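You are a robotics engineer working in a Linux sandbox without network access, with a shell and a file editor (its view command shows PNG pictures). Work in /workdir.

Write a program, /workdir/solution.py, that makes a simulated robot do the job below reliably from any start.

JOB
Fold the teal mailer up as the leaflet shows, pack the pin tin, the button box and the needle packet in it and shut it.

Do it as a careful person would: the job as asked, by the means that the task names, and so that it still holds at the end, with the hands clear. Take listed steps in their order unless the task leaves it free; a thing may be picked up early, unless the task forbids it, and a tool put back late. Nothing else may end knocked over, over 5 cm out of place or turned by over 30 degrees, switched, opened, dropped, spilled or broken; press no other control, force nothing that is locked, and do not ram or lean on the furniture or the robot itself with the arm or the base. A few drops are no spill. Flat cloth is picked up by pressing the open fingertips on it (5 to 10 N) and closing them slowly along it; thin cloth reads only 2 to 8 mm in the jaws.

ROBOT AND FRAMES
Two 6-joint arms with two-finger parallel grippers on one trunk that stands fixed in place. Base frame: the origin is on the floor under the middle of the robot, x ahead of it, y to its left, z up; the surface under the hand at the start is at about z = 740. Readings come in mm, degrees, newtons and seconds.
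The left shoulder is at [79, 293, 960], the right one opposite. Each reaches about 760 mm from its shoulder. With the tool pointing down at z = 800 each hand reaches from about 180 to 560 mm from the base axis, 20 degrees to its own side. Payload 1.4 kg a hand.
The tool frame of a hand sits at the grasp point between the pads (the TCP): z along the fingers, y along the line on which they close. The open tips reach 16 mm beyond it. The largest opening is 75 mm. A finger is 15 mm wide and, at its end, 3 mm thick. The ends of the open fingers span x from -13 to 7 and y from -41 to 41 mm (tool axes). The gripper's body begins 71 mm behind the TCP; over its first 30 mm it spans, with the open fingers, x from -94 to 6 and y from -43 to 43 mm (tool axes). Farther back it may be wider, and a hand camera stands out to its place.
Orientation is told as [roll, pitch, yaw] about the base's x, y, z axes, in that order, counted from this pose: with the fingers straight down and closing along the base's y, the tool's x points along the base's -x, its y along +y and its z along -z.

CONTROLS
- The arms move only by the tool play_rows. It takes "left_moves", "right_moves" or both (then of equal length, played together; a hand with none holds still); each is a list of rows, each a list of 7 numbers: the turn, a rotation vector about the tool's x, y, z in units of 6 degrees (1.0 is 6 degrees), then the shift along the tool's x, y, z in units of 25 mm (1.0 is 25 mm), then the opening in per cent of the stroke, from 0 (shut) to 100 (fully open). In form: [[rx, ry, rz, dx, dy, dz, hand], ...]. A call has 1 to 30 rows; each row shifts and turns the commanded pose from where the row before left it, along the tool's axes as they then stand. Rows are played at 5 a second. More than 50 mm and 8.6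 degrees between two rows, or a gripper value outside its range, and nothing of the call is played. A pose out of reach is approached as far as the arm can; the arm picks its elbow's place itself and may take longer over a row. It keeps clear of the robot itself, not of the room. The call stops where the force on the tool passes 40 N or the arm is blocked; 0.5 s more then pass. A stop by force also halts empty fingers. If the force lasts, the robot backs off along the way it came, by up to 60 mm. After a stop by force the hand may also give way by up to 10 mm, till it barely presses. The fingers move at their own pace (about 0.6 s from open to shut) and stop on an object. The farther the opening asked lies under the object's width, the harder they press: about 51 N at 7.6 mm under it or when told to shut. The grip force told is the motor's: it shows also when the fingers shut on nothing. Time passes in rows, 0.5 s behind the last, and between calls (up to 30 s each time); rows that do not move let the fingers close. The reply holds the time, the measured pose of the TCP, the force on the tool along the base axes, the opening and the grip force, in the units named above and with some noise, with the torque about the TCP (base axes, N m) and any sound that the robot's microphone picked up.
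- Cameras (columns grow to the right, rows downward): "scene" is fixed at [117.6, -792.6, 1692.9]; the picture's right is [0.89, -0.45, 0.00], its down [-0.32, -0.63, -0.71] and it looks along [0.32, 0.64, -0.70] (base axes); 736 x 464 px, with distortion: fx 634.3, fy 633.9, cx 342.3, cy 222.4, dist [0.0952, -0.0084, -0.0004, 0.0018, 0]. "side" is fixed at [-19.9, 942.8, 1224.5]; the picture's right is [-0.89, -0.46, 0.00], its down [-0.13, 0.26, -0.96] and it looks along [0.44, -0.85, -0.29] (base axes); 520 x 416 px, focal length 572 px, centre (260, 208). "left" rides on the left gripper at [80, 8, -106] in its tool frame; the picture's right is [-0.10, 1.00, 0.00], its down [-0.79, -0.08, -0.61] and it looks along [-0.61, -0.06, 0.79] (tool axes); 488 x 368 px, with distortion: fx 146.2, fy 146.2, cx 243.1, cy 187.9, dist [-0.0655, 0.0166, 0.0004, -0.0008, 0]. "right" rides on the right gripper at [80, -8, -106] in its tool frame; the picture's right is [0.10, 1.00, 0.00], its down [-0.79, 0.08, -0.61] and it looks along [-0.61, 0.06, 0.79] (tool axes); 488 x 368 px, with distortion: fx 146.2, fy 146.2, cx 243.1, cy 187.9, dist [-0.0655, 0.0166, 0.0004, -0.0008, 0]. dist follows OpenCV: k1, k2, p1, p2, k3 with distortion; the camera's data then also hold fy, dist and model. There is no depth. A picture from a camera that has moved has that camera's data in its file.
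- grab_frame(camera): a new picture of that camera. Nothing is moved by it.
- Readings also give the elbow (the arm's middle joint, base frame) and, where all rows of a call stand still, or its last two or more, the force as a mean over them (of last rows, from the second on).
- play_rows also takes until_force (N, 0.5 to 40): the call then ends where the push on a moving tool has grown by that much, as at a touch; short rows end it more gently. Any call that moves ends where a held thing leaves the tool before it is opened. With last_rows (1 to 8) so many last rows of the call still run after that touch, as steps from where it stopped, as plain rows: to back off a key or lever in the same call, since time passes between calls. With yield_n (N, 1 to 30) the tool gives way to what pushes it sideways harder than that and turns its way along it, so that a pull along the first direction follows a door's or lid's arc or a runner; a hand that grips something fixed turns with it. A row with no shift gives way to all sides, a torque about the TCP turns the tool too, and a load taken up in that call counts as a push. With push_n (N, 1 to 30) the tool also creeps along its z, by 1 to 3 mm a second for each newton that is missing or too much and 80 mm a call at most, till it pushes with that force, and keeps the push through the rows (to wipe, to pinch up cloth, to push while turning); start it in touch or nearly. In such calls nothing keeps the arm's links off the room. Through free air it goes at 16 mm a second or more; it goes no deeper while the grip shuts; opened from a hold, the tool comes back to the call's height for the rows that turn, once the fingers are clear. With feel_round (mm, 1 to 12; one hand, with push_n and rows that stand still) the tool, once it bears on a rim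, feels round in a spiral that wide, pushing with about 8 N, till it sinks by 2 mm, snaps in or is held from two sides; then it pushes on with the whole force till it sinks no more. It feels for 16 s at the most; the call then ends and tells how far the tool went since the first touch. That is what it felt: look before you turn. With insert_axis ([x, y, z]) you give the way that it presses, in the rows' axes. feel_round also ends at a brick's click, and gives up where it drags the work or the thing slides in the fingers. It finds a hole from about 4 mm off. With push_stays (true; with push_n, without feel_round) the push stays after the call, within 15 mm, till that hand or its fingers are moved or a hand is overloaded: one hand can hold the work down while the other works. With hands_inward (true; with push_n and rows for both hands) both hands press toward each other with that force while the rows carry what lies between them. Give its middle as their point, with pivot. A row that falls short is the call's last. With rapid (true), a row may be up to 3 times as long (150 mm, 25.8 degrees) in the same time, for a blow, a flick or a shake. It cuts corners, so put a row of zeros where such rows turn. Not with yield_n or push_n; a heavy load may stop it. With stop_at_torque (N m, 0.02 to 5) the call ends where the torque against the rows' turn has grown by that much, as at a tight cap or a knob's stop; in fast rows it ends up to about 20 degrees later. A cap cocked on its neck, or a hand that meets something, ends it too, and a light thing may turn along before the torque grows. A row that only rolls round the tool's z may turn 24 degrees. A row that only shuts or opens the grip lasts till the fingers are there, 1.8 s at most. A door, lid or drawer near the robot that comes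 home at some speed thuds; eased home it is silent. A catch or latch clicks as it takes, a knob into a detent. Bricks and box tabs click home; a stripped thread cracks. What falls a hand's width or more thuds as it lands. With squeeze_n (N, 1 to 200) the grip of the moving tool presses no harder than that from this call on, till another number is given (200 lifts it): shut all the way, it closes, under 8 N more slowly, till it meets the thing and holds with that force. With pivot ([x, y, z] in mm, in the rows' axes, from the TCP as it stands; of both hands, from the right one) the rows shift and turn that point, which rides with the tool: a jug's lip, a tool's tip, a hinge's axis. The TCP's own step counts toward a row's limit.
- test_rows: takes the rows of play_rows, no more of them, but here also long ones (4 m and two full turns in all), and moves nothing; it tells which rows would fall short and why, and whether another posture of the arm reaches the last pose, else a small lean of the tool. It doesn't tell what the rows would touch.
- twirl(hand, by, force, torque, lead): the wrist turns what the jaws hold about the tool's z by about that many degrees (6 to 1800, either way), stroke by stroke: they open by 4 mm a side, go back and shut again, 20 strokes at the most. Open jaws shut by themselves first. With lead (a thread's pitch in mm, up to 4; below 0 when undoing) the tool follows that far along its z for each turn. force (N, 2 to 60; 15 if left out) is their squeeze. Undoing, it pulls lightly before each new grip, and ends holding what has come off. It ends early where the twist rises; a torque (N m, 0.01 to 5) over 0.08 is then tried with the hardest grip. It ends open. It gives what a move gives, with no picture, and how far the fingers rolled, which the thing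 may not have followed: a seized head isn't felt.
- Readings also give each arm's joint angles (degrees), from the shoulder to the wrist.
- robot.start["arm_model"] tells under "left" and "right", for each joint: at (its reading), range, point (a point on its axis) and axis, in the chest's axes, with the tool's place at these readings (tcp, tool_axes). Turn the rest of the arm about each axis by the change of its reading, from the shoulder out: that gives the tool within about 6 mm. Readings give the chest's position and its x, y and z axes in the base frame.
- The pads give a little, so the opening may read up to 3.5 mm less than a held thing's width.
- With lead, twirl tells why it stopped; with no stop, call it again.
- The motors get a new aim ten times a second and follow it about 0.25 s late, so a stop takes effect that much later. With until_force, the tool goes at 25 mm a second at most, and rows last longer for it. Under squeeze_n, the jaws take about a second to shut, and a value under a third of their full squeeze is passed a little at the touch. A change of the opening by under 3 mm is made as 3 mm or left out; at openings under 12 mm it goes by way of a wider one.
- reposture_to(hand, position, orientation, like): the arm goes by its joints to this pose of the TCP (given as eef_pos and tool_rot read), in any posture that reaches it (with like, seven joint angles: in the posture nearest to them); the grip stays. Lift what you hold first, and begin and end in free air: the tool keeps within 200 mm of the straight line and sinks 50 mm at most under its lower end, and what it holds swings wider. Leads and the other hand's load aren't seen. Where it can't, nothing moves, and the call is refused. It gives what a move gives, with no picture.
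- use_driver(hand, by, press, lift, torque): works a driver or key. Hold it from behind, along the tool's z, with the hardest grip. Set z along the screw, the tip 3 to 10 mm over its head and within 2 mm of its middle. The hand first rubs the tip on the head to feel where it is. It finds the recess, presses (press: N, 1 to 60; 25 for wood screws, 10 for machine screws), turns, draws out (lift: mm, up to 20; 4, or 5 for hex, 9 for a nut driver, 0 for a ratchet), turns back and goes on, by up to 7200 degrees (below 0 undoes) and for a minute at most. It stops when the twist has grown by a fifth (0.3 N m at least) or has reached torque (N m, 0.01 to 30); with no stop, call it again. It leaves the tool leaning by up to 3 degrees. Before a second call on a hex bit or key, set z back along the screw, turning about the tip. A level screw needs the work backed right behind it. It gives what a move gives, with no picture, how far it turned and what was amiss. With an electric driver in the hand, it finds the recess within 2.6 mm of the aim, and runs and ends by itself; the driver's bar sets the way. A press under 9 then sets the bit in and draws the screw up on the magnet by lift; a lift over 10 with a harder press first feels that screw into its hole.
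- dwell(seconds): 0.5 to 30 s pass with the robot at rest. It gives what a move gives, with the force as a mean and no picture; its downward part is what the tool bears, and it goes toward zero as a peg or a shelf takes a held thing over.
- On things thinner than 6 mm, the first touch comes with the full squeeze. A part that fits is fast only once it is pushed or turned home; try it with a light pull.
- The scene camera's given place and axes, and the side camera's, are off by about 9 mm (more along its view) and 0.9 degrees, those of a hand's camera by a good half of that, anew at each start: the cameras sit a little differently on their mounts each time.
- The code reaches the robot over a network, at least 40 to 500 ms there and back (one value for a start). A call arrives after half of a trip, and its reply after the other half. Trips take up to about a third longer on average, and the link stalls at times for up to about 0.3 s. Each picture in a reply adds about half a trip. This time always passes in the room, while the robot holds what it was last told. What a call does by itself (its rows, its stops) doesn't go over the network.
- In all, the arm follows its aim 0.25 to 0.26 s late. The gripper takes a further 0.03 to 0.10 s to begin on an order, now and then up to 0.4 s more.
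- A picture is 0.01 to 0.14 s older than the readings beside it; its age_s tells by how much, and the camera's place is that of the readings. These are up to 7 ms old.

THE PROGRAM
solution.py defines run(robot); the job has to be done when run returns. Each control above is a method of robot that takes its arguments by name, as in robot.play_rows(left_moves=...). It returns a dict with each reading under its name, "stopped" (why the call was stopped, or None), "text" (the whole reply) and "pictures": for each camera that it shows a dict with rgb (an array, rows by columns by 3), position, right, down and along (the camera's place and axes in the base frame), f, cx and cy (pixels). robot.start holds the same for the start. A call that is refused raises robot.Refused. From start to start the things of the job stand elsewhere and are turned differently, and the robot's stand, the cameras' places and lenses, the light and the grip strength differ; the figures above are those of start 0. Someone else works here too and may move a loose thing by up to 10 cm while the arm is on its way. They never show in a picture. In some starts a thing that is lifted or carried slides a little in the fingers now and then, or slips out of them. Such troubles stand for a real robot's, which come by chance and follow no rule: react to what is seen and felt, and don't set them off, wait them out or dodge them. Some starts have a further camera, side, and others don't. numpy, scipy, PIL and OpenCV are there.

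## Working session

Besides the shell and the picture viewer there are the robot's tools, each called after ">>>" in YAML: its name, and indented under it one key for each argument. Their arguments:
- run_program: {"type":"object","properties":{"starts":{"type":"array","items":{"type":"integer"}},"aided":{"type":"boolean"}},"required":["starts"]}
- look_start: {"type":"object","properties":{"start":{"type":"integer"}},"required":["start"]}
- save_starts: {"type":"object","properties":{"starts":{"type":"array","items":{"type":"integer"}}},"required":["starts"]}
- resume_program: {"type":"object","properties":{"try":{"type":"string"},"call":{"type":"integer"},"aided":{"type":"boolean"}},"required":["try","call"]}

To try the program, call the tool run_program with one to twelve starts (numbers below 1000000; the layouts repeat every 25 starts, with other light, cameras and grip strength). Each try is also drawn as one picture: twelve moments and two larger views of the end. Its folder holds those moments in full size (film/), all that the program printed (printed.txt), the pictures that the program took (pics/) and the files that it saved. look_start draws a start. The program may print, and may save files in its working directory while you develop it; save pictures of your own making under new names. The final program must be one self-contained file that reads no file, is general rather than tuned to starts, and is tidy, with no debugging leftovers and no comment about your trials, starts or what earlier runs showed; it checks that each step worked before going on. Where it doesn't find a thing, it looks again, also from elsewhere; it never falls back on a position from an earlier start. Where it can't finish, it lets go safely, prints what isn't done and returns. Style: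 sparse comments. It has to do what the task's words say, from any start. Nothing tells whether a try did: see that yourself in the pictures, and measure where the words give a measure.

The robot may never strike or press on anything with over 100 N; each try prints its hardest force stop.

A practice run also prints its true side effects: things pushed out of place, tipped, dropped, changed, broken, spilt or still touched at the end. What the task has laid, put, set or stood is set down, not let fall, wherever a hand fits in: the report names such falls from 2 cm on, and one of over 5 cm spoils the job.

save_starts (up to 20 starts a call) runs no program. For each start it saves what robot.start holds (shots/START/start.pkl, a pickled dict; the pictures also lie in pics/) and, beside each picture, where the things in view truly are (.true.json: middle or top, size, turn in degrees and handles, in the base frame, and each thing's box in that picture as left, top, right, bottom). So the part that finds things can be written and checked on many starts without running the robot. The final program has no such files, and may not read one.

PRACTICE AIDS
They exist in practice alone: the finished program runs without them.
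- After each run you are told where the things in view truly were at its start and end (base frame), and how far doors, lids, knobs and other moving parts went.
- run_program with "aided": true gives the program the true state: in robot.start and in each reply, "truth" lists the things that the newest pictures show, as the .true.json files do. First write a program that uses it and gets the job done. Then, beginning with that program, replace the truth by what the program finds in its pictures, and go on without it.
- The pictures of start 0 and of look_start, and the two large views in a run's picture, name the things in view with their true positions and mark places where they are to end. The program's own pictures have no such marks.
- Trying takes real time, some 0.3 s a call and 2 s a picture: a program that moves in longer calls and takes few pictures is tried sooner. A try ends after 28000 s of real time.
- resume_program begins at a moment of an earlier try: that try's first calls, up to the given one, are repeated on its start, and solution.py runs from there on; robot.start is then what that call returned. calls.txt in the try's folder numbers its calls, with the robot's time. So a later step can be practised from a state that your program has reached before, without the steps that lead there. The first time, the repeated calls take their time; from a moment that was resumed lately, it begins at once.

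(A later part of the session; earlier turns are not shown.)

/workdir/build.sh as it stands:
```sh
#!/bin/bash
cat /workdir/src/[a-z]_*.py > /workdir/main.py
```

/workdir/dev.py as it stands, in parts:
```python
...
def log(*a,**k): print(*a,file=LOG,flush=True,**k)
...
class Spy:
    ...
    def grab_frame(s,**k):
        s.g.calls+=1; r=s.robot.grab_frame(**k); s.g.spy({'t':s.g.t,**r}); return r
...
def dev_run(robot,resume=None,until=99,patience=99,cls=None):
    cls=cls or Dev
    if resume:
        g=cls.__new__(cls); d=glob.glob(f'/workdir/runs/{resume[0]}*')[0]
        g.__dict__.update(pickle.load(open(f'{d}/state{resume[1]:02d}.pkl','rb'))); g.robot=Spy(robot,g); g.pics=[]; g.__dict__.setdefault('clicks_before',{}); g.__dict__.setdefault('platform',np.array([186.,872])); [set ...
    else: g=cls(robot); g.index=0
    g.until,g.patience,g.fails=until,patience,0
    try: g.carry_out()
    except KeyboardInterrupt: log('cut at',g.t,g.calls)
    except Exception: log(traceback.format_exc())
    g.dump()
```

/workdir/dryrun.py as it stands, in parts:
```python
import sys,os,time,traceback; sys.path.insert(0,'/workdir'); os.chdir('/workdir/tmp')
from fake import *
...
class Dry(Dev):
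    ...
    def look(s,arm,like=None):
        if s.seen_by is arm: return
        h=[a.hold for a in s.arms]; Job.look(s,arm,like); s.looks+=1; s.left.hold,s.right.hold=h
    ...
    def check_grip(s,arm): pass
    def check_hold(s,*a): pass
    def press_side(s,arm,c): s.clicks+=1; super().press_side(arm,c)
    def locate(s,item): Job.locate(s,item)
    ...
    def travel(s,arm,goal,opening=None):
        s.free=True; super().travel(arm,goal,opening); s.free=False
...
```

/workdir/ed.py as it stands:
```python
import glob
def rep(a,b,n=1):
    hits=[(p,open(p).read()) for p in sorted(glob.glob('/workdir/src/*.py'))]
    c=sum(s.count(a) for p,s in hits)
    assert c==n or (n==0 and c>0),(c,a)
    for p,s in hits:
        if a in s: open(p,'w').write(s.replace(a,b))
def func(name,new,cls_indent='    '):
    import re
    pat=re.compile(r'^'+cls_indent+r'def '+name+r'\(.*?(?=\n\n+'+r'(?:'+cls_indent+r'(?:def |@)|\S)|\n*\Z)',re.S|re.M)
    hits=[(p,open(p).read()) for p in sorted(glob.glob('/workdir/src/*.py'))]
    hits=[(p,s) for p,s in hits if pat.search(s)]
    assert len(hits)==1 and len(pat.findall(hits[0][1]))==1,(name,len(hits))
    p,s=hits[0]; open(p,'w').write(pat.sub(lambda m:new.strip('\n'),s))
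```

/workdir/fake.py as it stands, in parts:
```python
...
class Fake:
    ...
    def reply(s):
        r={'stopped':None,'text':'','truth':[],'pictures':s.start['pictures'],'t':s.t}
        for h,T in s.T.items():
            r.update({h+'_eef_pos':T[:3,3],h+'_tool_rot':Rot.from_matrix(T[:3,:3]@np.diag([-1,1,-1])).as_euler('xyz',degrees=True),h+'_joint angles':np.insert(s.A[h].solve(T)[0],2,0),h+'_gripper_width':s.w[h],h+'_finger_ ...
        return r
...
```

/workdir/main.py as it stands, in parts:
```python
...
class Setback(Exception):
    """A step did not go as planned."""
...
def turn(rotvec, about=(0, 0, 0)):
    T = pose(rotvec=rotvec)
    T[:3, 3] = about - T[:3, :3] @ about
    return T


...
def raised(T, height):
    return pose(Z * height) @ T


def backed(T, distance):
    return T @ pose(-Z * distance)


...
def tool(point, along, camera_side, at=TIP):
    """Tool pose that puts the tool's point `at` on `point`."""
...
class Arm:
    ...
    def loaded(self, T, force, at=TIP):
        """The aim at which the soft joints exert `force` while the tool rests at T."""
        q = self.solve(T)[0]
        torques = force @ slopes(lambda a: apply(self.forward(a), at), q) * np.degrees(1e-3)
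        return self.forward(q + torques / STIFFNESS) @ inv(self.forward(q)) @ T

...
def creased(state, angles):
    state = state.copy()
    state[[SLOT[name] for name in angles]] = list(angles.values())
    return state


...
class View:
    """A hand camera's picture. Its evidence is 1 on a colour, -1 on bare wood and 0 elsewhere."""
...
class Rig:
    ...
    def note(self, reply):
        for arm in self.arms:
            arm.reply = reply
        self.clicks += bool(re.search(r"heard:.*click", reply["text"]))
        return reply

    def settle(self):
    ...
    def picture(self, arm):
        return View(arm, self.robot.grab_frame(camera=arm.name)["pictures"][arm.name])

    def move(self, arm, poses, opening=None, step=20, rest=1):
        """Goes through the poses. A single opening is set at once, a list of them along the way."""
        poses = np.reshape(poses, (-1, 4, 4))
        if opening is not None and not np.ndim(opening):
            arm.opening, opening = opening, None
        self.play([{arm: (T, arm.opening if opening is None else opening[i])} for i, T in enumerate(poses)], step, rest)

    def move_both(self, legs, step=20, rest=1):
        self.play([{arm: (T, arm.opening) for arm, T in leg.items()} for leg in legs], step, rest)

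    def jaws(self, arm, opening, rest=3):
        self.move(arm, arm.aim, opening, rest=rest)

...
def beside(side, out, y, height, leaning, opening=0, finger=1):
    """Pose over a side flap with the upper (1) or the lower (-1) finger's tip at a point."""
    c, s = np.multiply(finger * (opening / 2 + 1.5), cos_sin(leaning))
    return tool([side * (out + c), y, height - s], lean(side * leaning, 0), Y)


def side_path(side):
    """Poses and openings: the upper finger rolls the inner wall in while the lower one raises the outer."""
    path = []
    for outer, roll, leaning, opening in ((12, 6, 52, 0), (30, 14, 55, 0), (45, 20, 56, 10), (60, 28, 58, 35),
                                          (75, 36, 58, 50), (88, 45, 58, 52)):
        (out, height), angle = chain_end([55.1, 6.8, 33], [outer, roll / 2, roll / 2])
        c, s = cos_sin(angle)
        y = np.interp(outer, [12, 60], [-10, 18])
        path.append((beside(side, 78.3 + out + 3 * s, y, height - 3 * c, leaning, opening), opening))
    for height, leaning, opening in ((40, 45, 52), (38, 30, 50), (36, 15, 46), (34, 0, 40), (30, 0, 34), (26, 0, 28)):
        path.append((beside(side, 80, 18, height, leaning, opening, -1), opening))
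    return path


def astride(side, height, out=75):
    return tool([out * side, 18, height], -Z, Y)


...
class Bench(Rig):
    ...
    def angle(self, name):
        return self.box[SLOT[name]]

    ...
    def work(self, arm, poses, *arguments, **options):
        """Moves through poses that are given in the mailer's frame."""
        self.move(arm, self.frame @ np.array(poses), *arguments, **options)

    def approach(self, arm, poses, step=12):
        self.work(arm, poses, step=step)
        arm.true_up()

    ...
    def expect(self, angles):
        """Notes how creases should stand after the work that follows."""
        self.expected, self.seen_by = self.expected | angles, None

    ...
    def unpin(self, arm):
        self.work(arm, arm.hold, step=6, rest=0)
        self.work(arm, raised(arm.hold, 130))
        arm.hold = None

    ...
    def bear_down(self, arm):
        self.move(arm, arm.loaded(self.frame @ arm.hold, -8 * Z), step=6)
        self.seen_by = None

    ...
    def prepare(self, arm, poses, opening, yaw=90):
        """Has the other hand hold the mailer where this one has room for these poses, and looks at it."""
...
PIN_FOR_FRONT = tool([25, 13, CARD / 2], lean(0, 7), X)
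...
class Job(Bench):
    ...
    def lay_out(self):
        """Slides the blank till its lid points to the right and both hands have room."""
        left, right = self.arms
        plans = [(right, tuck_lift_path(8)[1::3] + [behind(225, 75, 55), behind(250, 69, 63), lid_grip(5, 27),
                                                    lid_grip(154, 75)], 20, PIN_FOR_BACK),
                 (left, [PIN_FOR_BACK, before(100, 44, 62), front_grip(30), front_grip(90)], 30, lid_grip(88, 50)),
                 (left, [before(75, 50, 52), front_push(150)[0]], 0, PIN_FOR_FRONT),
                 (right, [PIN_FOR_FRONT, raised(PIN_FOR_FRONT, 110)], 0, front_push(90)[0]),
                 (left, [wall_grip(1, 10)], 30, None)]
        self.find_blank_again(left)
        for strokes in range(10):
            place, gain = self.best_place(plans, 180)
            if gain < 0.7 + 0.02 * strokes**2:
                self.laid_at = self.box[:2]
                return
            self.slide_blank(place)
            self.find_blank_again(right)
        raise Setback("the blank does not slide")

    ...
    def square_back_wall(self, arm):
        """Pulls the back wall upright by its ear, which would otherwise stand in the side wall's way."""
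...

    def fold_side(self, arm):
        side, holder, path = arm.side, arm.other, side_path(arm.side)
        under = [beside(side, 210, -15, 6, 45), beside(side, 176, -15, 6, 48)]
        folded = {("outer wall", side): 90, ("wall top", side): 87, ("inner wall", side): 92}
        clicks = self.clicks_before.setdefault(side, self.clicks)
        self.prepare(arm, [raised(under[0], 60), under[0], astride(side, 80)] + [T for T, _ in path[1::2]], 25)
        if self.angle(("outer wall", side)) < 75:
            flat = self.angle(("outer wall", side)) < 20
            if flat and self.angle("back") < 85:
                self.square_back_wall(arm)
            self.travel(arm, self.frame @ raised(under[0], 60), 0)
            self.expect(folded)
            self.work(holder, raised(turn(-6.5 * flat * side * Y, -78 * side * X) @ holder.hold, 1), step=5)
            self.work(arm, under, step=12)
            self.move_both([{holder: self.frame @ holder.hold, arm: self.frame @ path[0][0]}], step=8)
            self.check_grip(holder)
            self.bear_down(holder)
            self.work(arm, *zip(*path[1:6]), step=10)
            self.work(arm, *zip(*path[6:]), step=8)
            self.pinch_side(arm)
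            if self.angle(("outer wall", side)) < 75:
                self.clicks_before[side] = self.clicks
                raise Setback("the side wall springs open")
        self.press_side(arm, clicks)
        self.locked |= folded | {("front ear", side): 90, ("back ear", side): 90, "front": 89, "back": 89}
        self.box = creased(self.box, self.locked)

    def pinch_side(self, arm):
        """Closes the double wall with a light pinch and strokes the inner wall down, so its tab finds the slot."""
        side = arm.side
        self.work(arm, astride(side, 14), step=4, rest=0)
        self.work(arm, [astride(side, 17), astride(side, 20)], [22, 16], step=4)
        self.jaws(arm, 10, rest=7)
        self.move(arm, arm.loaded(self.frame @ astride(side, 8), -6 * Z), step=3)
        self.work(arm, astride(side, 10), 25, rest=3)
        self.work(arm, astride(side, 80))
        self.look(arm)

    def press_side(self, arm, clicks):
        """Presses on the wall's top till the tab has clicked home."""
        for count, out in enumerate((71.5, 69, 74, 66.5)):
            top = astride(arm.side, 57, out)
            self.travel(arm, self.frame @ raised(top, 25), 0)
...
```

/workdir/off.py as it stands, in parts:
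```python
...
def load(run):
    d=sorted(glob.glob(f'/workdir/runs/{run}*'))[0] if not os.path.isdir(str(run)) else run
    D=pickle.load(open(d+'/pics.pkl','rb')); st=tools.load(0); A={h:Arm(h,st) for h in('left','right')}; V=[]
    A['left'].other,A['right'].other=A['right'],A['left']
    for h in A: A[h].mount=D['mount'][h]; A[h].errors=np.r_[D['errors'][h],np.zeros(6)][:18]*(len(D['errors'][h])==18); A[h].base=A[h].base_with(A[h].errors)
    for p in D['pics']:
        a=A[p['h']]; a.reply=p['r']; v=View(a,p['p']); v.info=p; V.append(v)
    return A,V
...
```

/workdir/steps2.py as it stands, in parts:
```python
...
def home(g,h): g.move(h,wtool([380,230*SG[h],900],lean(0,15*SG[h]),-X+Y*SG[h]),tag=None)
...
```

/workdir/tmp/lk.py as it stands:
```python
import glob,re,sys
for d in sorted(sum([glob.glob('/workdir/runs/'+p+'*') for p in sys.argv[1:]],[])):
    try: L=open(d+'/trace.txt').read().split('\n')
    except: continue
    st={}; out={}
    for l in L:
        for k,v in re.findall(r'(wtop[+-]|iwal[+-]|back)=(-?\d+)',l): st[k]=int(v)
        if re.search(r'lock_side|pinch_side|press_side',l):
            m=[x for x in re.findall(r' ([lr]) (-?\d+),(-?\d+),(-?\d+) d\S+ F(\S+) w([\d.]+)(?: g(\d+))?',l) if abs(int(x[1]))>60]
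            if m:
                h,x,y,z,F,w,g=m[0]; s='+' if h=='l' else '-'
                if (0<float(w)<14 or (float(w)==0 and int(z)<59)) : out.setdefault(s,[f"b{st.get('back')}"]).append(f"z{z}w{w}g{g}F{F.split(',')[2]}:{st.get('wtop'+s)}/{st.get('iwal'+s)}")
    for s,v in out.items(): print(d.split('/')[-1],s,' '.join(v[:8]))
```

```bash
cd /workdir; cat > tmp/e3.py <<'E'
import sys; sys.path.insert(0,'/workdir')
from ed import *
rep("self.work(arm, raised(arm.hold, 130))","self.work(arm, backed(arm.hold, 130))")
rep("raised(PIN_FOR_FRONT, 110)","backed(PIN_FOR_FRONT, 130)")
rep('''def astride(side''','''def side_angles(side, *angles):
    return {(name, side): angle for name, angle in zip(("outer wall", "wall top", "inner wall"), angles)}


def astride(side''')
func('fold_side','''    def roll_side(self, arm):
        """Raises the outer wall and rolls the inner one down inside; the fingers end astride the two."""
        side, holder, path = arm.side, arm.other, side_path(arm.side)
        if self.angle(("outer wall", side)) < 20:
            if self.angle("back") < 85:
                self.square_back_wall(arm)
            self.travel(arm, self.frame @ raised(under_side(side)[0], 60), 0)
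            self.work(holder, raised(turn(-6.5 * side * Y, -78 * side * X) @ holder.hold, 1), step=5)
            self.work(arm, under_side(side), step=12)
            self.move_both([{holder: self.frame @ holder.hold, arm: self.frame @ path[0][0]}], step=8)
            self.check_grip(holder)
            self.bear_down(holder)
            self.expect(side_angles(side, 90, 87, 92))
            self.work(arm, *zip(*path[1:6]), step=10)
        else:
            entry = [beside(side, out, 18, height, 58, 52, -1) for out, height in ((145, 28), (108, 28), (82, 39))]
            self.travel(arm, self.frame @ raised(entry[0], 60), 52)
            self.expect(side_angles(side, 90, 87, 92))
            self.work(arm, entry, step=10)
        self.work(arm, *zip(*path[6:]), step=8)

    def fold_side(self, arm):
        side, wall = arm.side, ("outer wall", arm.side)
        clicks = self.clicks_before.setdefault(side, self.clicks)
        self.prepare(arm, [raised(under_side(side)[0], 60), under_side(side)[0], astride(side, 80)]
                     + [T for T, _ in side_path(side)[1::2]], 25)
        if self.angle(wall) < 75:
            self.roll_side(arm)
        else:
            self.travel(arm, self.frame @ astride(side, 80), 30)
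            self.approach(arm, astride(side, 30))
        self.pinch_side(arm)
        self.look(arm)
        if self.angle(wall) < 75:
            self.clicks_before[side] = self.clicks
            raise Setback("the side wall springs open")
        self.box = creased(self.box, side_angles(side, 48, 50, 62))
        self.expect(side_angles(side, 90, 87, 92))
        self.press_side(arm, 71.5)
        if self.clicks == clicks:
            raise Setback("the side wall does not lock")
        self.press_side(arm, 71.5)
        self.locked |= side_angles(side, 90, 92, 88) | {("front ear", side): 90, ("back ear", side): 90, "front": 89, "back": 89}
        self.box, self.expected = creased(self.box, self.locked), {}''')
func('pinch_side','''    def pinch_side(self, arm):
        """Closes the double wall, then strokes the inner wall down in a lighter pinch, so its tab finds the slot."""
        side = arm.side
        self.work(arm, astride(side, 14), step=4, rest=0)
        self.work(arm, [astride(side, 17), astride(side, 20)], [22, 16], step=4)
        for opening in (8.2, 7):
            self.jaws(arm, opening, rest=7)
            closed = arm.width < 9.5
            self.jaws(arm, 14)
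            if closed:
                break
        self.jaws(arm, 9.6, rest=7)
        self.move(arm, arm.loaded(self.frame @ astride(side, 8), -8 * Z), step=3)
        self.work(arm, astride(side, 10), 25, rest=3)
        self.work(arm, astride(side, 80))''')
func('press_side','''    def press_side(self, arm, out):
        """Presses on the wall's top, which clicks the tab home."""
        top = astride(arm.side, 57, out)
        self.travel(arm, self.frame @ raised(top, 25), 0)
        self.approach(arm, raised(top, 9))
        self.move(arm, arm.loaded(self.frame @ top, -14 * Z), step=4, rest=3)
        self.work(arm, [top, raised(top, 25)], step=10, rest=0)''')
rep('''def side_path(side):''','''def under_side(side):
    return [beside(side, 210, -15, 6, 45), beside(side, 176, -15, 6, 48)]


def side_path(side):''')
E
python3 tmp/e3.py; grep -n "press_side" dryrun.py; for r in 074_start36 074_start37 074_start38 072_start27; do grep -h press_side runs/$r/trace.txt | cut -c1-110 | grep -E "1641|F[-0-9]+,[-0-9]+,[12][0-9]" | head -8; echo; done
```

```text
25:    def press_side(s,arm,c): s.clicks+=1; super().press_side(arm,c)
304 press_side:1641 l 72,18,52 d-3,4,10 F2,1,20 w0.0 back=88 wtop+=95 iwal+=84
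308 press_side:1641 l 70,19,51 d-2,5,8 F1,-0,18 w0.0
344 press_side:1641 r -73,17,54 d0,3,7 F-1,-2,20 w0.0
348 press_side:1641 r -71,14,45 d-1,1,-2 F-0,-1,2 w0.0
352 press_side:1641 r -76,17,55 d-1,4,8 F-0,-1,22 w0.0 wtop-=72
356 press_side:1641 r -68,18,53 d0,5,6 F1,-3,21 w0.0 owal-=57 wtop-=42 iwal-=78
375 press_side:1641 r -71,17,54 d2,3,7 F0,-2,19 w0.0 owal-=49 wtop-=52 iwal-=69
379 press_side:1641 r -71,17,54 d-0,4,7 F1,-3,20 w0.0 wtop-=50 iwal-=72

367 press_side:1641 l 73,22,53 d-2,8,11 F-0,1,19 w0.0 wtop+=95 iwal+=84 box5,-3,0,0
371 press_side:1641 l 71,18,51 d-2,4,9 F-1,-2,18 w0.0 box5,-3,0,0
409 press_side:1641 r -71,13,45 d3,-1,-1 F2,-1,3 w0.0 iwal-=105
413 press_side:1641 r -68,14,44 d3,0,-1 F2,-0,3 w0.0 owal-=87 iwal-=82
417 press_side:1641 r -77,19,53 d-0,4,8 F0,-1,19 w0.0 iwal-=68
421 press_side:1641 r -67,17,54 d2,3,9 F-1,1,21 w0.0 wtop-=40 iwal-=82
440 press_side:1641 r -73,17,54 d1,3,8 F-0,-0,19 w0.0 wtop-=50 iwal-=71
444 press_side:1641 r -71,16,54 d0,2,9 F0,-1,20 w0.0 wtop-=48 iwal-=74

295 press_side:1641 l 72,15,41 d-4,1,-1 F-1,0,2 w0.0
299 press_side:1641 l 71,15,38 d-2,1,-4 F-1,-1,1 w0.0
335 press_side:1641 r -72,18,55 d1,4,8 F0,-2,22 w0.0
339 press_side:1641 r -70,14,45 d0,0,-1 F1,1,3 w0.0 iwal-=105
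343 press_side:1641 r -76,18,56 d-0,4,10 F0,-3,22 w0.0 wtop-=72
347 press_side:1641 r -67,19,55 d1,5,8 F0,-1,21 w0.0 wtop-=43 iwal-=78
364 press_side:1641 r -73,16,55 d-0,2,9 F0,-2,22 w0.0 owal-=48 wtop-=52 iwal-=70
368 press_side:1641 r -70,18,55 d1,4,9 F-0,-3,22 w0.0 wtop-=47 iwal-=75

284 press_side:1630 l 72,19,51 d-3,5,9 F-2,-1,16 w0.0 wtop+=95 iwal+=85 box3,-1,0,0
324 press_side:1630 r -74,17,52 d-0,3,5 F-1,1,14 w0.0 wtop-=95 iwal-=84
328 press_side:1630 r -71,16,52 d-0,2,5 F0,-3,16 w0.0
```

```bash
cd /workdir; cat > tmp/e4.py <<'E'
import sys; sys.path.insert(0,'/workdir')
from ed import *
func('press_side','''    def press_side(self, arm):
        """Presses on the wall's top, which clicks the tab home."""
        top = on_side(arm.side)
        self.travel(arm, self.frame @ raised(top, 25), 0)
        self.approach(arm, raised(top, 9))
        self.move(arm, arm.loaded(self.frame @ top, -14 * Z), step=4, rest=3)
        self.work(arm, [top, raised(top, 25)], step=10, rest=0)''')
rep("self.press_side(arm, 71.5)","self.press_side(arm)",2)
rep('''def astride(side, height, out=75):
    return tool([out * side, 18, height], -Z, Y)
''','''def astride(side, height):
    return tool([75 * side, 18, height], -Z, Y)


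def on_side(side):
    """Shut fingers on a side wall's top, turned so that their tips lie across it."""
    return tool([72 * side, 12, 57], -Z, Y - side * X)
''')
rep("under_side(side)[0], astride(side, 80)]","under_side(side)[0], astride(side, 80), on_side(side)]")
rep('''        self.clicks += bool(re.search(r"heard:.*click", reply["text"]))
        return reply
''','''        return self.listen(reply)

    def listen(self, reply):
        self.clicks += bool(re.search(r"heard:.*click", reply["text"]))
        return reply
''')
rep('''View(arm, self.robot.grab_frame(camera=arm.name)["pictures"][arm.name])''','''View(arm, self.listen(self.robot.grab_frame(camera=arm.name))["pictures"][arm.name])''')
E
python3 tmp/e4.py; sed -i 's/def press_side(s,arm,c): s.clicks+=1; super().press_side(arm,c)/def press_side(s,arm): s.clicks+=1; super().press_side(arm)/' dryrun.py
python3 - <<'E'
s=open('/workdir/dev.py').read()
s=s.replace("""    if resume:
        g=cls.__new__(cls); d=glob.glob(f'/workdir/runs/{resume[0]}*')[0]
        g.__dict__.update(pickle.load(open(f'{d}/state{resume[1]:02d}.pkl','rb')));""","""    if resume and robot.start['t']>1:
        for name,k in resume:
            d=pickle.load(open(glob.glob(f'/workdir/runs/{name}*')[0]+f'/state{k:02d}.pkl','rb'))
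            if np.allclose(d['left'].reply['left_eef_pos']+d['left'].reply['right_eef_pos'],robot.start['left_eef_pos']+robot.start['right_eef_pos'],atol=1.5) and abs(d['left'].reply['t']-robot.start['t'])<40: break
        else: log('no state matches')
        g=cls.__new__(cls); g.__dict__.update(d);""")
open('/workdir/dev.py','w').write(s)
E
python3 -c "
import pickle,sys; sys.path.insert(0,'.'); import dev
d=pickle.load(open('runs/074_start37/state12.pkl','rb')); print(type(d['left'].reply['left_eef_pos']), d['left'].reply['t'])"
(./dr 0 1 > tmp/d1.txt &) ; ./dr 8 21 > tmp/d2.txt; sleep 10; cat tmp/d1.txt tmp/d2.txt;  python3 dryrun.py 5 | grep side
```

```text
<class 'list'> 927.4
== start 8
total 949.600000000045
== start 21
total 1030.8000000000563
put the pin tin aside          19s cpu  1 looks0 l:things=3
put the button box aside       22s cpu  1 looks0 l:things=5
put the needle packet aside     0s cpu  0 looks0 
roll and lock the left side    91s cpu  5 looks3 l:things=2
roll and lock the right side   87s cpu  5 looks3 
```

```bash
cd /workdir; cat tmp/d1.txt; cat > exp.py <<'E'
from dev import *
class E1(Dev):
    def pinch_side(s,arm):
        if s.__dict__.get('once'): return super().pinch_side(arm)
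        s.once=True; s.work(arm,astride(arm.side,80))
E
cat > solution.py <<'E'
import sys; sys.path.insert(0,'/workdir')
from exp import *
def run(robot): dev_run(robot,[('074_start37',12)],patience=3,cls=E1 if robot.start['t']>1 else None)
E
./build.sh; python3 -c "import solution"
```

```text
== start 0
total 998.4000000000526
== start 1
total 991.0000000000516
```

>>> run_program:
  starts: [40,41,42,43]
  aided: true

```text
start 40: the program ran to its end; ended at 1412 s after 527 calls; force stops 0; side effects: none; picture: runs/075_start40/film.png
truly, at the start (base frame, mm): teal mailer middle [461.0, -130.0, 741.0], turned 13.0 degrees; pin tin middle [376.0, 130.0, 748.0], turned -20.0 degrees; teal mailer inside top [460.0, -126.0, 743.0], turned 13.0 degrees; button box middle [630.0, 22.0, 748.0], turned -40.0 degrees; needle packet middle [526.0, 126.0, 748.0], turned -74.0 degrees; teal mailer left inner wall middle [298.0, -168.0, 741.0], turned to -0.0 degrees (shut 90.0, open 0.0); teal mailer left wall top middle [327.0, -161.0, 741.0], turned to -0.0 degrees (shut 90.0, open 0.0); teal mailer left back ear middle [352.0, -81.0, 741.0], turned to 0.0 degrees (shut 90.0, open 0.0); teal mailer left outer wall middle [358.0, -154.0, 741.0], turned to -0.0 degrees (shut 90.0, open 0.0); teal mailer tuck flap middle [412.0, 79.0, 741.0], turned to -0.0 degrees (shut 90.0, open 0.0); teal mailer left lid wing middle [343.0, -7.0, 741.0], turned to 0.0 degrees (shut 90.0, open 0.0); teal mailer lid middle [427.0, 12.0, 741.0], turned to -0.0 degrees (shut 90.0, open 0.0); teal mailer left front ear middle [385.0, -222.0, 741.0], turned to -0.0 degrees (shut 90.0, open 0.0); teal mailer back wall middle [444.0, -58.0, 741.0], turned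 to -0.0 degrees (shut 90.0, open 0.0); teal mailer right lid wing middle [512.0, 32.0, 741.0], turned to 0.0 degrees (shut 90.0, open 0.0); teal mailer front wall middle [477.0, -202.0, 741.0], turned to 0.0 degrees (shut 90.0, open 0.0)
truly, at the end (base frame, mm): teal mailer middle [399.0, -77.0, 741.0], turned 108.0 degrees; pin tin middle [427.0, -95.0, 751.0], turned -74.0 degrees; teal mailer inside top [395.0, -78.0, 743.0], turned 108.0 degrees; button box middle [410.0, -42.0, 751.0], turned -71.0 degrees; needle packet middle [376.0, -83.0, 751.0], turned -72.0 degrees; ribbon reel middle [354.0, -545.0, 778.0], turned 0.0 degrees; ribbon reel middle [408.0, -545.0, 778.0], turned 0.0 degrees; ribbon reel middle [462.0, -545.0, 778.0], turned 0.0 degrees; teal mailer right wall top middle [375.0, -6.0, 796.0], turned to 92.8 degrees (shut 90.0, open 0.0); teal mailer right outer wall middle [374.0, -2.0, 769.0], turned to 89.5 degrees (shut 90.0, open 0.0); teal mailer right front ear middle [401.0, 3.0, 768.0], turned to 89.4 degrees (shut 90.0, open 0.0); teal mailer right inner wall middle [376.0, -9.0, 769.0], turned to 86.4 degrees (shut 90.0, open 0.0); reel holder middle [462.0, -545.0, 747.0], turned 0.0 degrees; teal mailer right lid wing middle [377.0, -15.0, 775.0], turned to 94.2 degrees (shut 90.0, open 0.0); teal mailer right back ear middle [351.0, -14.0, 767.0], turned to 89.4 degrees (shut 90.0, open 0.0); ribbon reel middle [516.0, -545.0, 778.0], turned 0.0 degrees
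truly, parts that move: teal mailer left inner wall turns from 90 (shut) to 0 (open) degrees: -0 at the start, -0 to 112.3 on the way, 86.8 at the end; teal mailer left wall top turns from 90 (shut) to 0 (open) degrees: -0 at the start, -0 to 99.1 on the way, 92.4 at the end; teal mailer left back ear turns from 90 (shut) to 0 (open) degrees: 0 at the start, -59 to 148.7 on the way, 89.4 at the end; teal mailer left outer wall turns from 90 (shut) to 0 (open) degrees: -0 at the start, -0 to 90.5 on the way, 89.5 at the end; teal mailer tuck flap turns from 90 (shut) to 0 (open) degrees: -0 at the start, -19 to 139.8 on the way, 89 at the end; teal mailer left lid wing turns from 90 (shut) to 0 (open) degrees: 0 at the start, -0.8 to 158 on the way, 93.9 at the end; teal mailer lid turns from 90 (shut) to 0 (open) degrees: -0 at the start, -93.3 to 91.5 on the way, 90.6 at the end; teal mailer left front ear turns from 90 (shut) to 0 (open) degrees: -0 at the start, -15.2 to 157.8 on the way, 89.4 at the end

start 41: the program ran to its end; ended at 1203 s after 486 calls; force stops 0; side effects: none; picture: runs/075_start41/film.png
truly, at the start (base frame, mm): teal mailer middle [381.0, -85.0, 741.0], turned -96.0 degrees; pin tin middle [453.0, 193.0, 748.0], turned 127.0 degrees; teal mailer inside top [385.0, -85.0, 743.0], turned -96.0 degrees; button box middle [558.0, 167.0, 748.0], turned -42.0 degrees; needle packet middle [563.0, 77.0, 748.0], turned 71.0 degrees; teal mailer front wall middle [308.0, -77.0, 741.0], turned to -0.0 degrees (shut 90.0, open 0.0); teal mailer right front ear middle [299.0, -172.0, 741.0], turned to -0.0 degrees (shut 90.0, open 0.0); teal mailer right outer wall middle [370.0, -190.0, 741.0], turned to -0.0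 degrees (shut 90.0, open 0.0); teal mailer right wall top middle [367.0, -221.0, 741.0], turned to -0.0 degrees (shut 90.0, open 0.0); teal mailer left front ear middle [319.0, 17.0, 741.0], turned to -0.0 degrees (shut 90.0, open 0.0); teal mailer right inner wall middle [364.0, -251.0, 741.0], turned to -0.0 degrees (shut 90.0, open 0.0); teal mailer left inner wall middle [398.0, 81.0, 741.0], turned to -0.0 degrees (shut 90.0, open 0.0); teal mailer back wall middle [455.0, -92.0, 741.0], turned to -0.0 degrees (shut 90.0, open 0.0); teal mailer right back ear middle [444.0, -186.0, 741.0], turned to 0.0 degrees (shut 90.0, open 0.0); teal mailer left outer wall middle [392.0, 21.0, 741.0], turned to -0.0 degrees (shut 90.0, open 0.0); teal mailer left wall top middle [395.0, 52.0, 741.0], turned to -0.0 degrees (shut 90.0, open 0.0)
truly, at the end (base frame, mm): teal mailer middle [409.0, 6.0, 741.0], turned 106.0 degrees; pin tin middle [435.0, -14.0, 751.0], turned 103.0 degrees; teal mailer inside top [406.0, 5.0, 743.0], turned 106.0 degrees; button box middle [422.0, 40.0, 751.0], turned -75.0 degrees; needle packet middle [386.0, 1.0, 751.0], turned -74.0 degrees; ribbon reel middle [404.0, -445.0, 778.0], turned 0.0 degrees; ribbon reel middle [458.0, -445.0, 778.0], turned 0.0 degrees; teal mailer right wall top middle [389.0, 79.0, 796.0], turned to 91.9 degrees (shut 90.0, open 0.0); ribbon reel middle [512.0, -445.0, 778.0], turned 0.0 degrees; teal mailer right outer wall middle [388.0, 82.0, 769.0], turned to 89.5 degrees (shut 90.0, open 0.0); teal mailer right front ear middle [415.0, 86.0, 768.0], turned to 89.4 degrees (shut 90.0, open 0.0); teal mailer right inner wall middle [390.0, 75.0, 770.0], turned to 87.4 degrees (shut 90.0, open 0.0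); teal mailer right back ear middle [364.0, 71.0, 767.0], turned to 89.4 degrees (shut 90.0, open 0.0); teal mailer right lid wing middle [390.0, 69.0, 775.0], turned to 93.5 degrees (shut 90.0, open 0.0); reel holder middle [512.0, -445.0, 747.0], turned 0.0 degrees; teal mailer left wall top middle [430.0, -66.0, 796.0], turned to 93.0 degrees (shut 90.0, open 0.0)
truly, parts that move: teal mailer front wall turns from 90 (shut) to 0 (open) degrees: -0 at the start, -0 to 145.8 on the way, 89.1 at the end; teal mailer right front ear turns from 90 (shut) to 0 (open) degrees: -0 at the start, -26.4 to 152.9 on the way, 89.4 at the end; teal mailer right outer wall turns from 90 (shut) to 0 (open) degrees: -0 at the start, -0.6 to 90.5 on the way, 89.5 at the end; teal mailer right wall top turns from 90 (shut) to 0 (open) degrees: -0 at the start, -0 to 97.5 on the way, 91.9 at the end; teal mailer left front ear turns from 90 (shut) to 0 (open) degrees: -0 at the start, -26.4 to 156.4 on the way, 89.4 at the end; teal mailer right inner wall turns from 90 (shut) to 0 (open) degrees: -0 at the start, -0 to 109.7 on the way, 87.4 at the end; teal mailer left inner wall turns from 90 (shut) to 0 (open) degrees: -0 at the start, -0 to 110.4 on the way, 86.1 at the end; teal mailer back wall turns from 90 (shut) to 0 (open) degrees: -0 at the start, -0.2 to 152.3 on the way, 91.3 at the end

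start 42: the program ran to its end; ended at 1179 s after 494 calls; force stops 0; side effects: none; picture: runs/075_start42/film.png
truly, at the start (base frame, mm): teal mailer middle [420.0, -114.0, 741.0], turned -109.0 degrees; pin tin middle [425.0, 141.0, 748.0], turned 113.0 degrees; teal mailer inside top [424.0, -116.0, 743.0], turned -109.0 degrees; button box middle [654.0, 162.0, 748.0], turned -17.0 degrees; needle packet middle [516.0, 133.0, 748.0], turned -153.0 degrees; teal mailer front wall middle [351.0, -90.0, 741.0], turned to 0.0 degrees (shut 90.0, open 0.0); teal mailer right front ear middle [321.0, -180.0, 741.0], turned to -0.0 degrees (shut 90.0, open 0.0); teal mailer left front ear middle [383.0, -1.0, 741.0], turned to -0.0 degrees (shut 90.0, open 0.0); teal mailer right outer wall middle [385.0, -214.0, 741.0], turned to -0.0 degrees (shut 90.0, open 0.0); teal mailer right wall top middle [375.0, -243.0, 741.0], turned to -0.0 degrees (shut 90.0, open 0.0); teal mailer left outer wall middle [455.0, -14.0, 741.0], turned to -0.0 degrees (shut 90.0, open 0.0); teal mailer right inner wall middle [365.0, -272.0, 741.0], turned to -0.0 degrees (shut 90.0, open 0.0); teal mailer back wall middle [490.0, -139.0, 741.0], turned to -0.0 degrees (shut 90.0, open 0.0); teal mailer right back ear middle [457.0, -228.0, 741.0], turned to 0.0 degrees (shut 90.0, open 0.0); teal mailer left wall top middle [466.0, 15.0, 741.0], turned to -0.0 degrees (shut 90.0, open 0.0); teal mailer left back ear middle [520.0, -49.0, 741.0], turned to 0.0 degrees (shut 90.0, open 0.0)
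truly, at the end (base frame, mm): teal mailer middle [413.0, 1.0, 741.0], turned 106.0 degrees; pin tin middle [439.0, -21.0, 751.0], turned 106.0 degrees; teal mailer inside top [410.0, 0.0, 743.0], turned 106.0 degrees; button box middle [423.0, 35.0, 751.0], turned -73.0 degrees; needle packet middle [390.0, -4.0, 751.0], turned 105.0 degrees; ribbon reel middle [404.0, -445.0, 778.0], turned 0.0 degrees; ribbon reel middle [458.0, -445.0, 778.0], turned 0.0 degrees; teal mailer right wall top middle [392.0, 73.0, 796.0], turned to 91.1 degrees (shut 90.0, open 0.0); ribbon reel middle [512.0, -445.0, 778.0], turned 0.0 degrees; teal mailer right outer wall middle [391.0, 76.0, 769.0], turned to 89.5 degrees (shut 90.0, open 0.0); teal mailer right front ear middle [418.0, 80.0, 768.0], turned to 89.4 degrees (shut 90.0, open 0.0); teal mailer right back ear middle [368.0, 66.0, 767.0], turned to 89.4 degrees (shut 90.0, open 0.0); teal mailer right inner wall middle [393.0, 69.0, 770.0], turned to 88.2 degrees (shut 90.0, open 0.0); teal mailer right lid wing middle [394.0, 64.0, 775.0], turned to 93.4 degrees (shut 90.0, open 0.0); reel holder middle [512.0, -445.0, 747.0], turned 0.0 degrees; teal mailer left wall top middle [434.0, -71.0, 796.0], turned to 91.2 degrees (shut 90.0, open 0.0)
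truly, parts that move: teal mailer front wall turns from 90 (shut) to 0 (open) degrees: 0 at the start, 0 to 148 on the way, 89.1 at the end; teal mailer right front ear turns from 90 (shut) to 0 (open) degrees: -0 at the start, -32.8 to 160 on the way, 89.4 at the end; teal mailer left front ear turns from 90 (shut) to 0 (open) degrees: -0 at the start, -32.8 to 152.9 on the way, 89.4 at the end; teal mailer right outer wall turns from 90 (shut) to 0 (open) degrees: -0 at the start, -0 to 90.6 on the way, 89.5 at the end; teal mailer right wall top turns from 90 (shut) to 0 (open) degrees: -0 at the start, -0 to 94.8 on the way, 91.1 at the end; teal mailer left outer wall turns from 90 (shut) to 0 (open) degrees: -0 at the start, -0 to 90.5 on the way, 89.5 at the end; teal mailer right inner wall turns from 90 (shut) to 0 (open) degrees: -0 at the start, -0 to 109.8 on the way, 88.2 at the end; teal mailer back wall turns from 90 (shut) to 0 (open) degrees: -0 at the start, -0.1 to 150.5 on the way, 91.3 at the end

start 43: the program ran to its end; ended at 1277 s after 505 calls; force stops 0; side effects: none; picture: runs/075_start43/film.png
truly, at the start (base frame, mm): teal mailer middle [454.0, -100.0, 741.0], turned 57.0 degrees; pin tin middle [445.0, 192.0, 748.0], turned -56.0 degrees; teal mailer inside top [451.0, -98.0, 743.0], turned 57.0 degrees; button box middle [368.0, 147.0, 748.0], turned -75.0 degrees; needle packet middle [442.0, 105.0, 748.0], turned -87.0 degrees; teal mailer left back ear middle [342.0, -141.0, 741.0], turned to 0.0 degrees (shut 90.0, open 0.0); teal mailer left lid wing middle [284.0, -94.0, 741.0], turned to 0.0 degrees (shut 90.0, open 0.0); teal mailer back wall middle [392.0, -60.0, 741.0], turned to -0.0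 degrees (shut 90.0, open 0.0); teal mailer lid middle [331.0, -21.0, 741.0], turned to -0.0 degrees (shut 90.0, open 0.0); teal mailer left outer wall middle [397.0, -189.0, 741.0], turned to -0.0 degrees (shut 90.0, open 0.0); teal mailer left wall top middle [380.0, -215.0, 741.0], turned to -0.0 degrees (shut 90.0, open 0.0); teal mailer tuck flap middle [273.0, 16.0, 741.0], turned to -0.0 degrees (shut 90.0, open 0.0); teal mailer left inner wall middle [364.0, -241.0, 741.0], turned to -0.0 degrees (shut 90.0, open 0.0); teal mailer right lid wing middle [378.0, 52.0, 741.0], turned to 0.0 degrees (shut 90.0, open 0.0); teal mailer right back ear middle [444.0, 19.0, 741.0], turned to 0.0 degrees (shut 90.0, open 0.0); teal mailer left front ear middle [464.0, -219.0, 741.0], turned to -0.0 degrees (shut 90.0, open 0.0)
truly, at the end (base frame, mm): teal mailer middle [408.0, -40.0, 741.0], turned 107.0 degrees; pin tin middle [434.0, -58.0, 751.0], turned -76.0 degrees; teal mailer inside top [404.0, -42.0, 743.0], turned 107.0 degrees; button box middle [417.0, -1.0, 751.0], turned -73.0 degrees; needle packet middle [383.0, -46.0, 751.0], turned -73.0 degrees; ribbon reel middle [354.0, -495.0, 778.0], turned 0.0 degrees; ribbon reel middle [408.0, -495.0, 778.0], turned 0.0 degrees; ribbon reel middle [462.0, -495.0, 778.0], turned 0.0 degrees; teal mailer right wall top middle [387.0, 32.0, 796.0], turned to 91.8 degrees (shut 90.0, open 0.0); reel holder middle [462.0, -495.0, 747.0], turned 0.0 degrees; teal mailer right outer wall middle [386.0, 35.0, 769.0], turned to 89.5 degrees (shut 90.0, open 0.0); teal mailer right front ear middle [412.0, 39.0, 768.0], turned to 89.4 degrees (shut 90.0, open 0.0); teal mailer right inner wall middle [388.0, 28.0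, 770.0], turned to 87.5 degrees (shut 90.0, open 0.0); teal mailer right back ear middle [362.0, 24.0, 767.0], turned to 89.4 degrees (shut 90.0, open 0.0); teal mailer right lid wing middle [388.0, 22.0, 775.0], turned to 94.1 degrees (shut 90.0, open 0.0); ribbon reel middle [516.0, -495.0, 778.0], turned 0.0 degrees
truly, parts that move: teal mailer left back ear turns from 90 (shut) to 0 (open) degrees: 0 at the start, -54.5 to 153.1 on the way, 89.4 at the end; teal mailer left lid wing turns from 90 (shut) to 0 (open) degrees: 0 at the start, -0.9 to 157.1 on the way, 93.3 at the end; teal mailer back wall turns from 90 (shut) to 0 (open) degrees: -0 at the start, -0.1 to 153.5 on the way, 91.3 at the end; teal mailer lid turns from 90 (shut) to 0 (open) degrees: -0 at the start, -93.1 to 91.5 on the way, 90.9 at the end; teal mailer left outer wall turns from 90 (shut) to 0 (open) degrees: -0 at the start, -0.1 to 90.5 on the way, 89.5 at the end; teal mailer left wall top turns from 90 (shut) to 0 (open) degrees: -0 at the start, -0.2 to 99.1 on the way, 90.9 at the end; teal mailer tuck flap turns from 90 (shut) to 0 (open) degrees: -0 at the start, -19.2 to 139.4 on the way, 88.7 at the end; teal mailer left inner wall turns from 90 (shut) to 0 (open) degrees: -0 at the start, -0 to 109.7 on the way, 88.3 at the end
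```

```bash
cd /workdir; ./lg 075 | cut -c1-900; python3 tmp/lk.py 075; grep -h -E "hover" runs/075*/log.txt
```

```text
== 075_start40
  tuck tries 1 | strokes 6 | tuck 83 lid 83/91 | True -22,-16,10 yaw0 tilt0 True 29,-19,10 yaw1 tilt0 True 1,23,10 yaw-1 tilt0 | !! The mailer is folded, packed and shut.
== 075_start41
  tuck tries 1 | strokes 2 | tuck 86 lid 92/91 | True -22,-15,10 yaw-1 tilt0 True 29,-21,10 yaw0 tilt0 True 2,24,10 yaw0 tilt0 | !! The mailer is folded, packed and shut.
== 075_start42
  tuck tries 1 | strokes 3 | tuck 82 lid 81/91 | True -25,-19,10 yaw1 tilt0 True 30,-21,10 yaw1 tilt0 True 2,24,10 yaw-2 tilt0 | !! The mailer is folded, packed and shut.
== 075_start43
[16] pack the needle packet t=971 call=385 F4| look l #51 378,-43,97 err -5.3,-3.4,-0.3 mv 7| pick nee 517,192,180 err 51.3,67.0,-1 z748 tilt0 w 20.6
!! Could not pack the needle packet: the fingers do not hold the needle packet.| look l #53 383,-41,97 err -0.2,-1.4,0.3 mv 6| pick nee 469,126,181 err 2.8,-0.9,0 z748 tilt0 w 24.6| hover [-1.6 -1.6 -0.3] slip [ 2.3 0. -0.2]| inside nee True 2,25,10 yaw0 tilt0
  tuck tries 2 | strokes 3 | tuck 82 lid 90/91 | True -23,-17,10 yaw0 tilt0 True 35,-19,10 yaw1 tilt0 True 2,25,10 yaw0 tilt0 | !! The mailer is folded, packed and shut.
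075_start40 + b86 z22w8.5g44F0:68/112 z23w9.0g20F-1:67/112 z22w10.2g2F-1:70/108 z-0w9.5g2F5:84/97 z52w0.0gF15:94/85 z52w0.0gF17:94/85
075_start40 - b89 z21w9.0g17F-0:68/112 z23w9.5g2F-1:71/109 z3w9.5g2F3:84/96 z53w0.0gF21:93/86 z53w0.0gF17:93/86
075_start41 + b87 z23w8.6g36F0:70/110 z22w13.7g0F0:70/106 z22w9.6g2F-0:71/108 z0w9.6g1F3:85/96 z52w0.0gF19:93/86 z53w0.0gF19:93/86
075_start41 - b87 z22w9.1g10F0:70/110 z22w9.4g3F-2:71/110 z4w9.4g3F5:84/96 z53w0.0gF19:94/85 z53w0.0gF20:94/85
075_start42 + b86 z24w8.7g33F-0:70/110 z25w13.7g0F2:70/110 z24w9.7g2F-1:74/106 z1w9.5g1F1:84/97 z52w0.0gF19:92/87 z52w0.0gF20:92/87
075_start42 - b88 z22w8.7g33F2:69/111 z22w13.9g0F-0:71/106 z22w9.8g1F0:72/108 z4w9.7g1F-0:85/96 z-1w9.7g1F6:85/96 z52w0.0gF19:92/87 z52w0.0gF21:92/87
075_start43 + b88 z21w8.7g30F-0:70/110 z21w13.7g0F-1:70/107 z21w9.0g17F-1:69/111 z20w9.7g2F-1:71/109 z-0w9.4g1F7:84/97 z52w0.0gF21:92/87 z51w0.0gF22:92/87
075_start43 - b88 z22w8.7g32F-0:71/110 z22w13.7g0F-1:70/110 z22w9.7g1F-0:73/107 z1w9.5g1F2:86/95 z53w0.0gF20:91/88 z54w0.0gF17:91/88
   hover none   hover [ 0.4 -1.5  0.1]  look l #45 407,-73,91 err -1.5,-0.2,0.9 mv 2
   hover [-1.8 -1.8 -0.7] slip [3.4 0.6 2.6]
   hover none   hover [-2.7  0.6 -0.7]  look l #56 409,-73,89 err -1.1,-1.5,0.4 mv 3
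   hover none   hover [-0.4 -3.9 -0.8]  look l #42 407,7,94 err -1.0,-3.7,1.0 mv 4
   hover none   hover [ 2.  -1.2 -0.1]  look l #48 408,7,94 err 0.0,-3.5,0.2 mv 2
   hover none   hover [ 0.2 -1.1  0. ]  look l #54 410,8,94 err 1.7,-3.0,1.0 mv 1
   hover none   hover [-1.1 -1.4 -0.3]  look l #43 426,5,91 err -0.5,-2.5,0.3 mv 2
   hover none   hover [-3.  -0.5  0.1]  look l #49 427,6,92 err 0.2,-1.8,0.6 mv 3
   hover none   hover [-1.4 -0.  -0.1]  look l #55 428,5,91 err -1.7,0.3,-0.3 mv 1
   hover none   hover [-2.7 -0.2  0.3]  look l #44 378,-38,98 err -2.8,-1.8,-0.1 mv 3
   hover [-2.3 -0.9 -1. ] slip [-1.2  0.4  1.2]
   hover [-1.6 -1.6 -0.3] slip [ 2.3  0.  -0.2]
```

```bash
cd /workdir; cp main.py good_075.py; grep -E "slip|inside" runs/075*/log.txt | sed 's/.*start//; s/hover.*slip/slip/' | cut -c1-70; grep -E "set_down|lay_in" runs/075_start43/trace.txt | tail -15 | cut -c1-120; cat see.py
```

```text
40/log.txt: slip [-1.2  0.2 -0.4]
40/log.txt:  inside pin True -22,-16,10 yaw0 tilt0
40/log.txt:   slip [3.4 0.6 2.6]
40/log.txt:  inside but True 29,-19,10 yaw1 tilt0
40/log.txt: slip [-1.4  0.4  0.5]
40/log.txt:  inside nee True 1,23,10 yaw-1 tilt0
41/log.txt: slip [0.8 0.3 0.8]
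41/log.txt:  inside pin True -22,-15,10 yaw-1 tilt0
41/log.txt: slip [0.1 0.1 3.1]
41/log.txt:  inside but True 29,-21,10 yaw0 tilt0
41/log.txt: slip [-3.5  0.1  1.6]
41/log.txt:  inside nee True 2,24,10 yaw0 tilt0
42/log.txt: slip [-0.6  0.4  2.2]
42/log.txt:  inside pin True -25,-19,10 yaw1 tilt0
42/log.txt: slip [1.  0.6 3.8]
42/log.txt:  inside but True 30,-21,10 yaw1 tilt0
42/log.txt: slip [2.4 0.5 2.1]
42/log.txt:  inside nee True 2,24,10 yaw-2 tilt0
43/log.txt: slip [-2.6  0.1  0.6]
43/log.txt:  inside pin True -23,-17,10 yaw0 tilt0
43/log.txt:   slip [-1.2  0.4  1.2]
43/log.txt:  inside but True 35,-19,10 yaw1 tilt0
43/log.txt:   slip [ 2.3  0.  -0.2]
43/log.txt:  inside nee True 2,25,10 yaw0 tilt0
50 set_down:1424 l 283,102,22 d-0,1,-3 F0,-0,1 w24.6
51 set_down:1427 l 280,103,-0 d-3,2,-3 F1,1,5 w24.6
52 set_down:1428 l 281,104,-0 d-2,2,-4 F-0,0,6 w30.8
364 set_down:1424 l -21,-10,34 d4,1,-3 F1,0,0 w33.0
365 set_down:1427 l -23,-19,11 d2,0,-0 F1,1,0 w33.0
366 set_down:1428 l -23,-20,10 d2,-1,-0 F-1,0,1 w39.1
367 lay_in:1716 l -25,-10,92 d0,1,1 F0,-0,-1 w39.1
380 set_down:1424 l 36,-12,32 d1,-0,-4 F0,2,0 w32.6
381 set_down:1427 l 29,-19,9 d-1,0,-2 F2,2,3 w32.6 box-2,-1,-1,0
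382 set_down:1428 l 28,-19,8 d-1,0,-2 F1,1,1 w38.6
383 lay_in:1716 l 26,-12,89 d-4,-0,-1 F0,-0,-2 w38.6
410 set_down:1424 l -2,19,34 d1,1,-2 F-0,0,0 w24.6
411 set_down:1427 l -2,27,9 d0,0,-2 F-0,0,4 w24.6
412 set_down:1428 l -2,26,9 d0,-0,-2 F2,1,0 w30.7
413 lay_in:1716 l -2,16,91 d1,-2,0 F0,1,-1 w30.7
from off import *
# see.py run idx... : picture with the estimate after it (yellow) and the truth (magenta), cropped round the mailer
A,V=load(sys.argv[1]); ims=[]
for i in map(int,sys.argv[2:]):
    v=V[i]; v.camera=v.camera_with(v.info['errors']); t=v.info['truth'].copy(); b=creased(v.info['box'],v.info['expected'])
    im=draw(v,MAILER,b,s=3); px=(v.project(MAILER.points(b))*3).clip(0,[1463,1103]); c=(px.min(0)+px.max(0))/2; r=min(550,max(200,(px.max(0)-px.min(0)).max()/2+40))
    ims+=[cv2.resize(cv2.getRectSubPix(im,(int(2*r),int(1.6*r)),tuple(np.clip(c,0,[1463,1103]))),(500,400),interpolation=cv2.INTER_AREA)]
    print(i,v.info['h'],f0(apply(inv(placement(v.info['box'])),v.camera[:3,3])))
sheet(ims,'see.png',cols=min(3,len(ims)))
```

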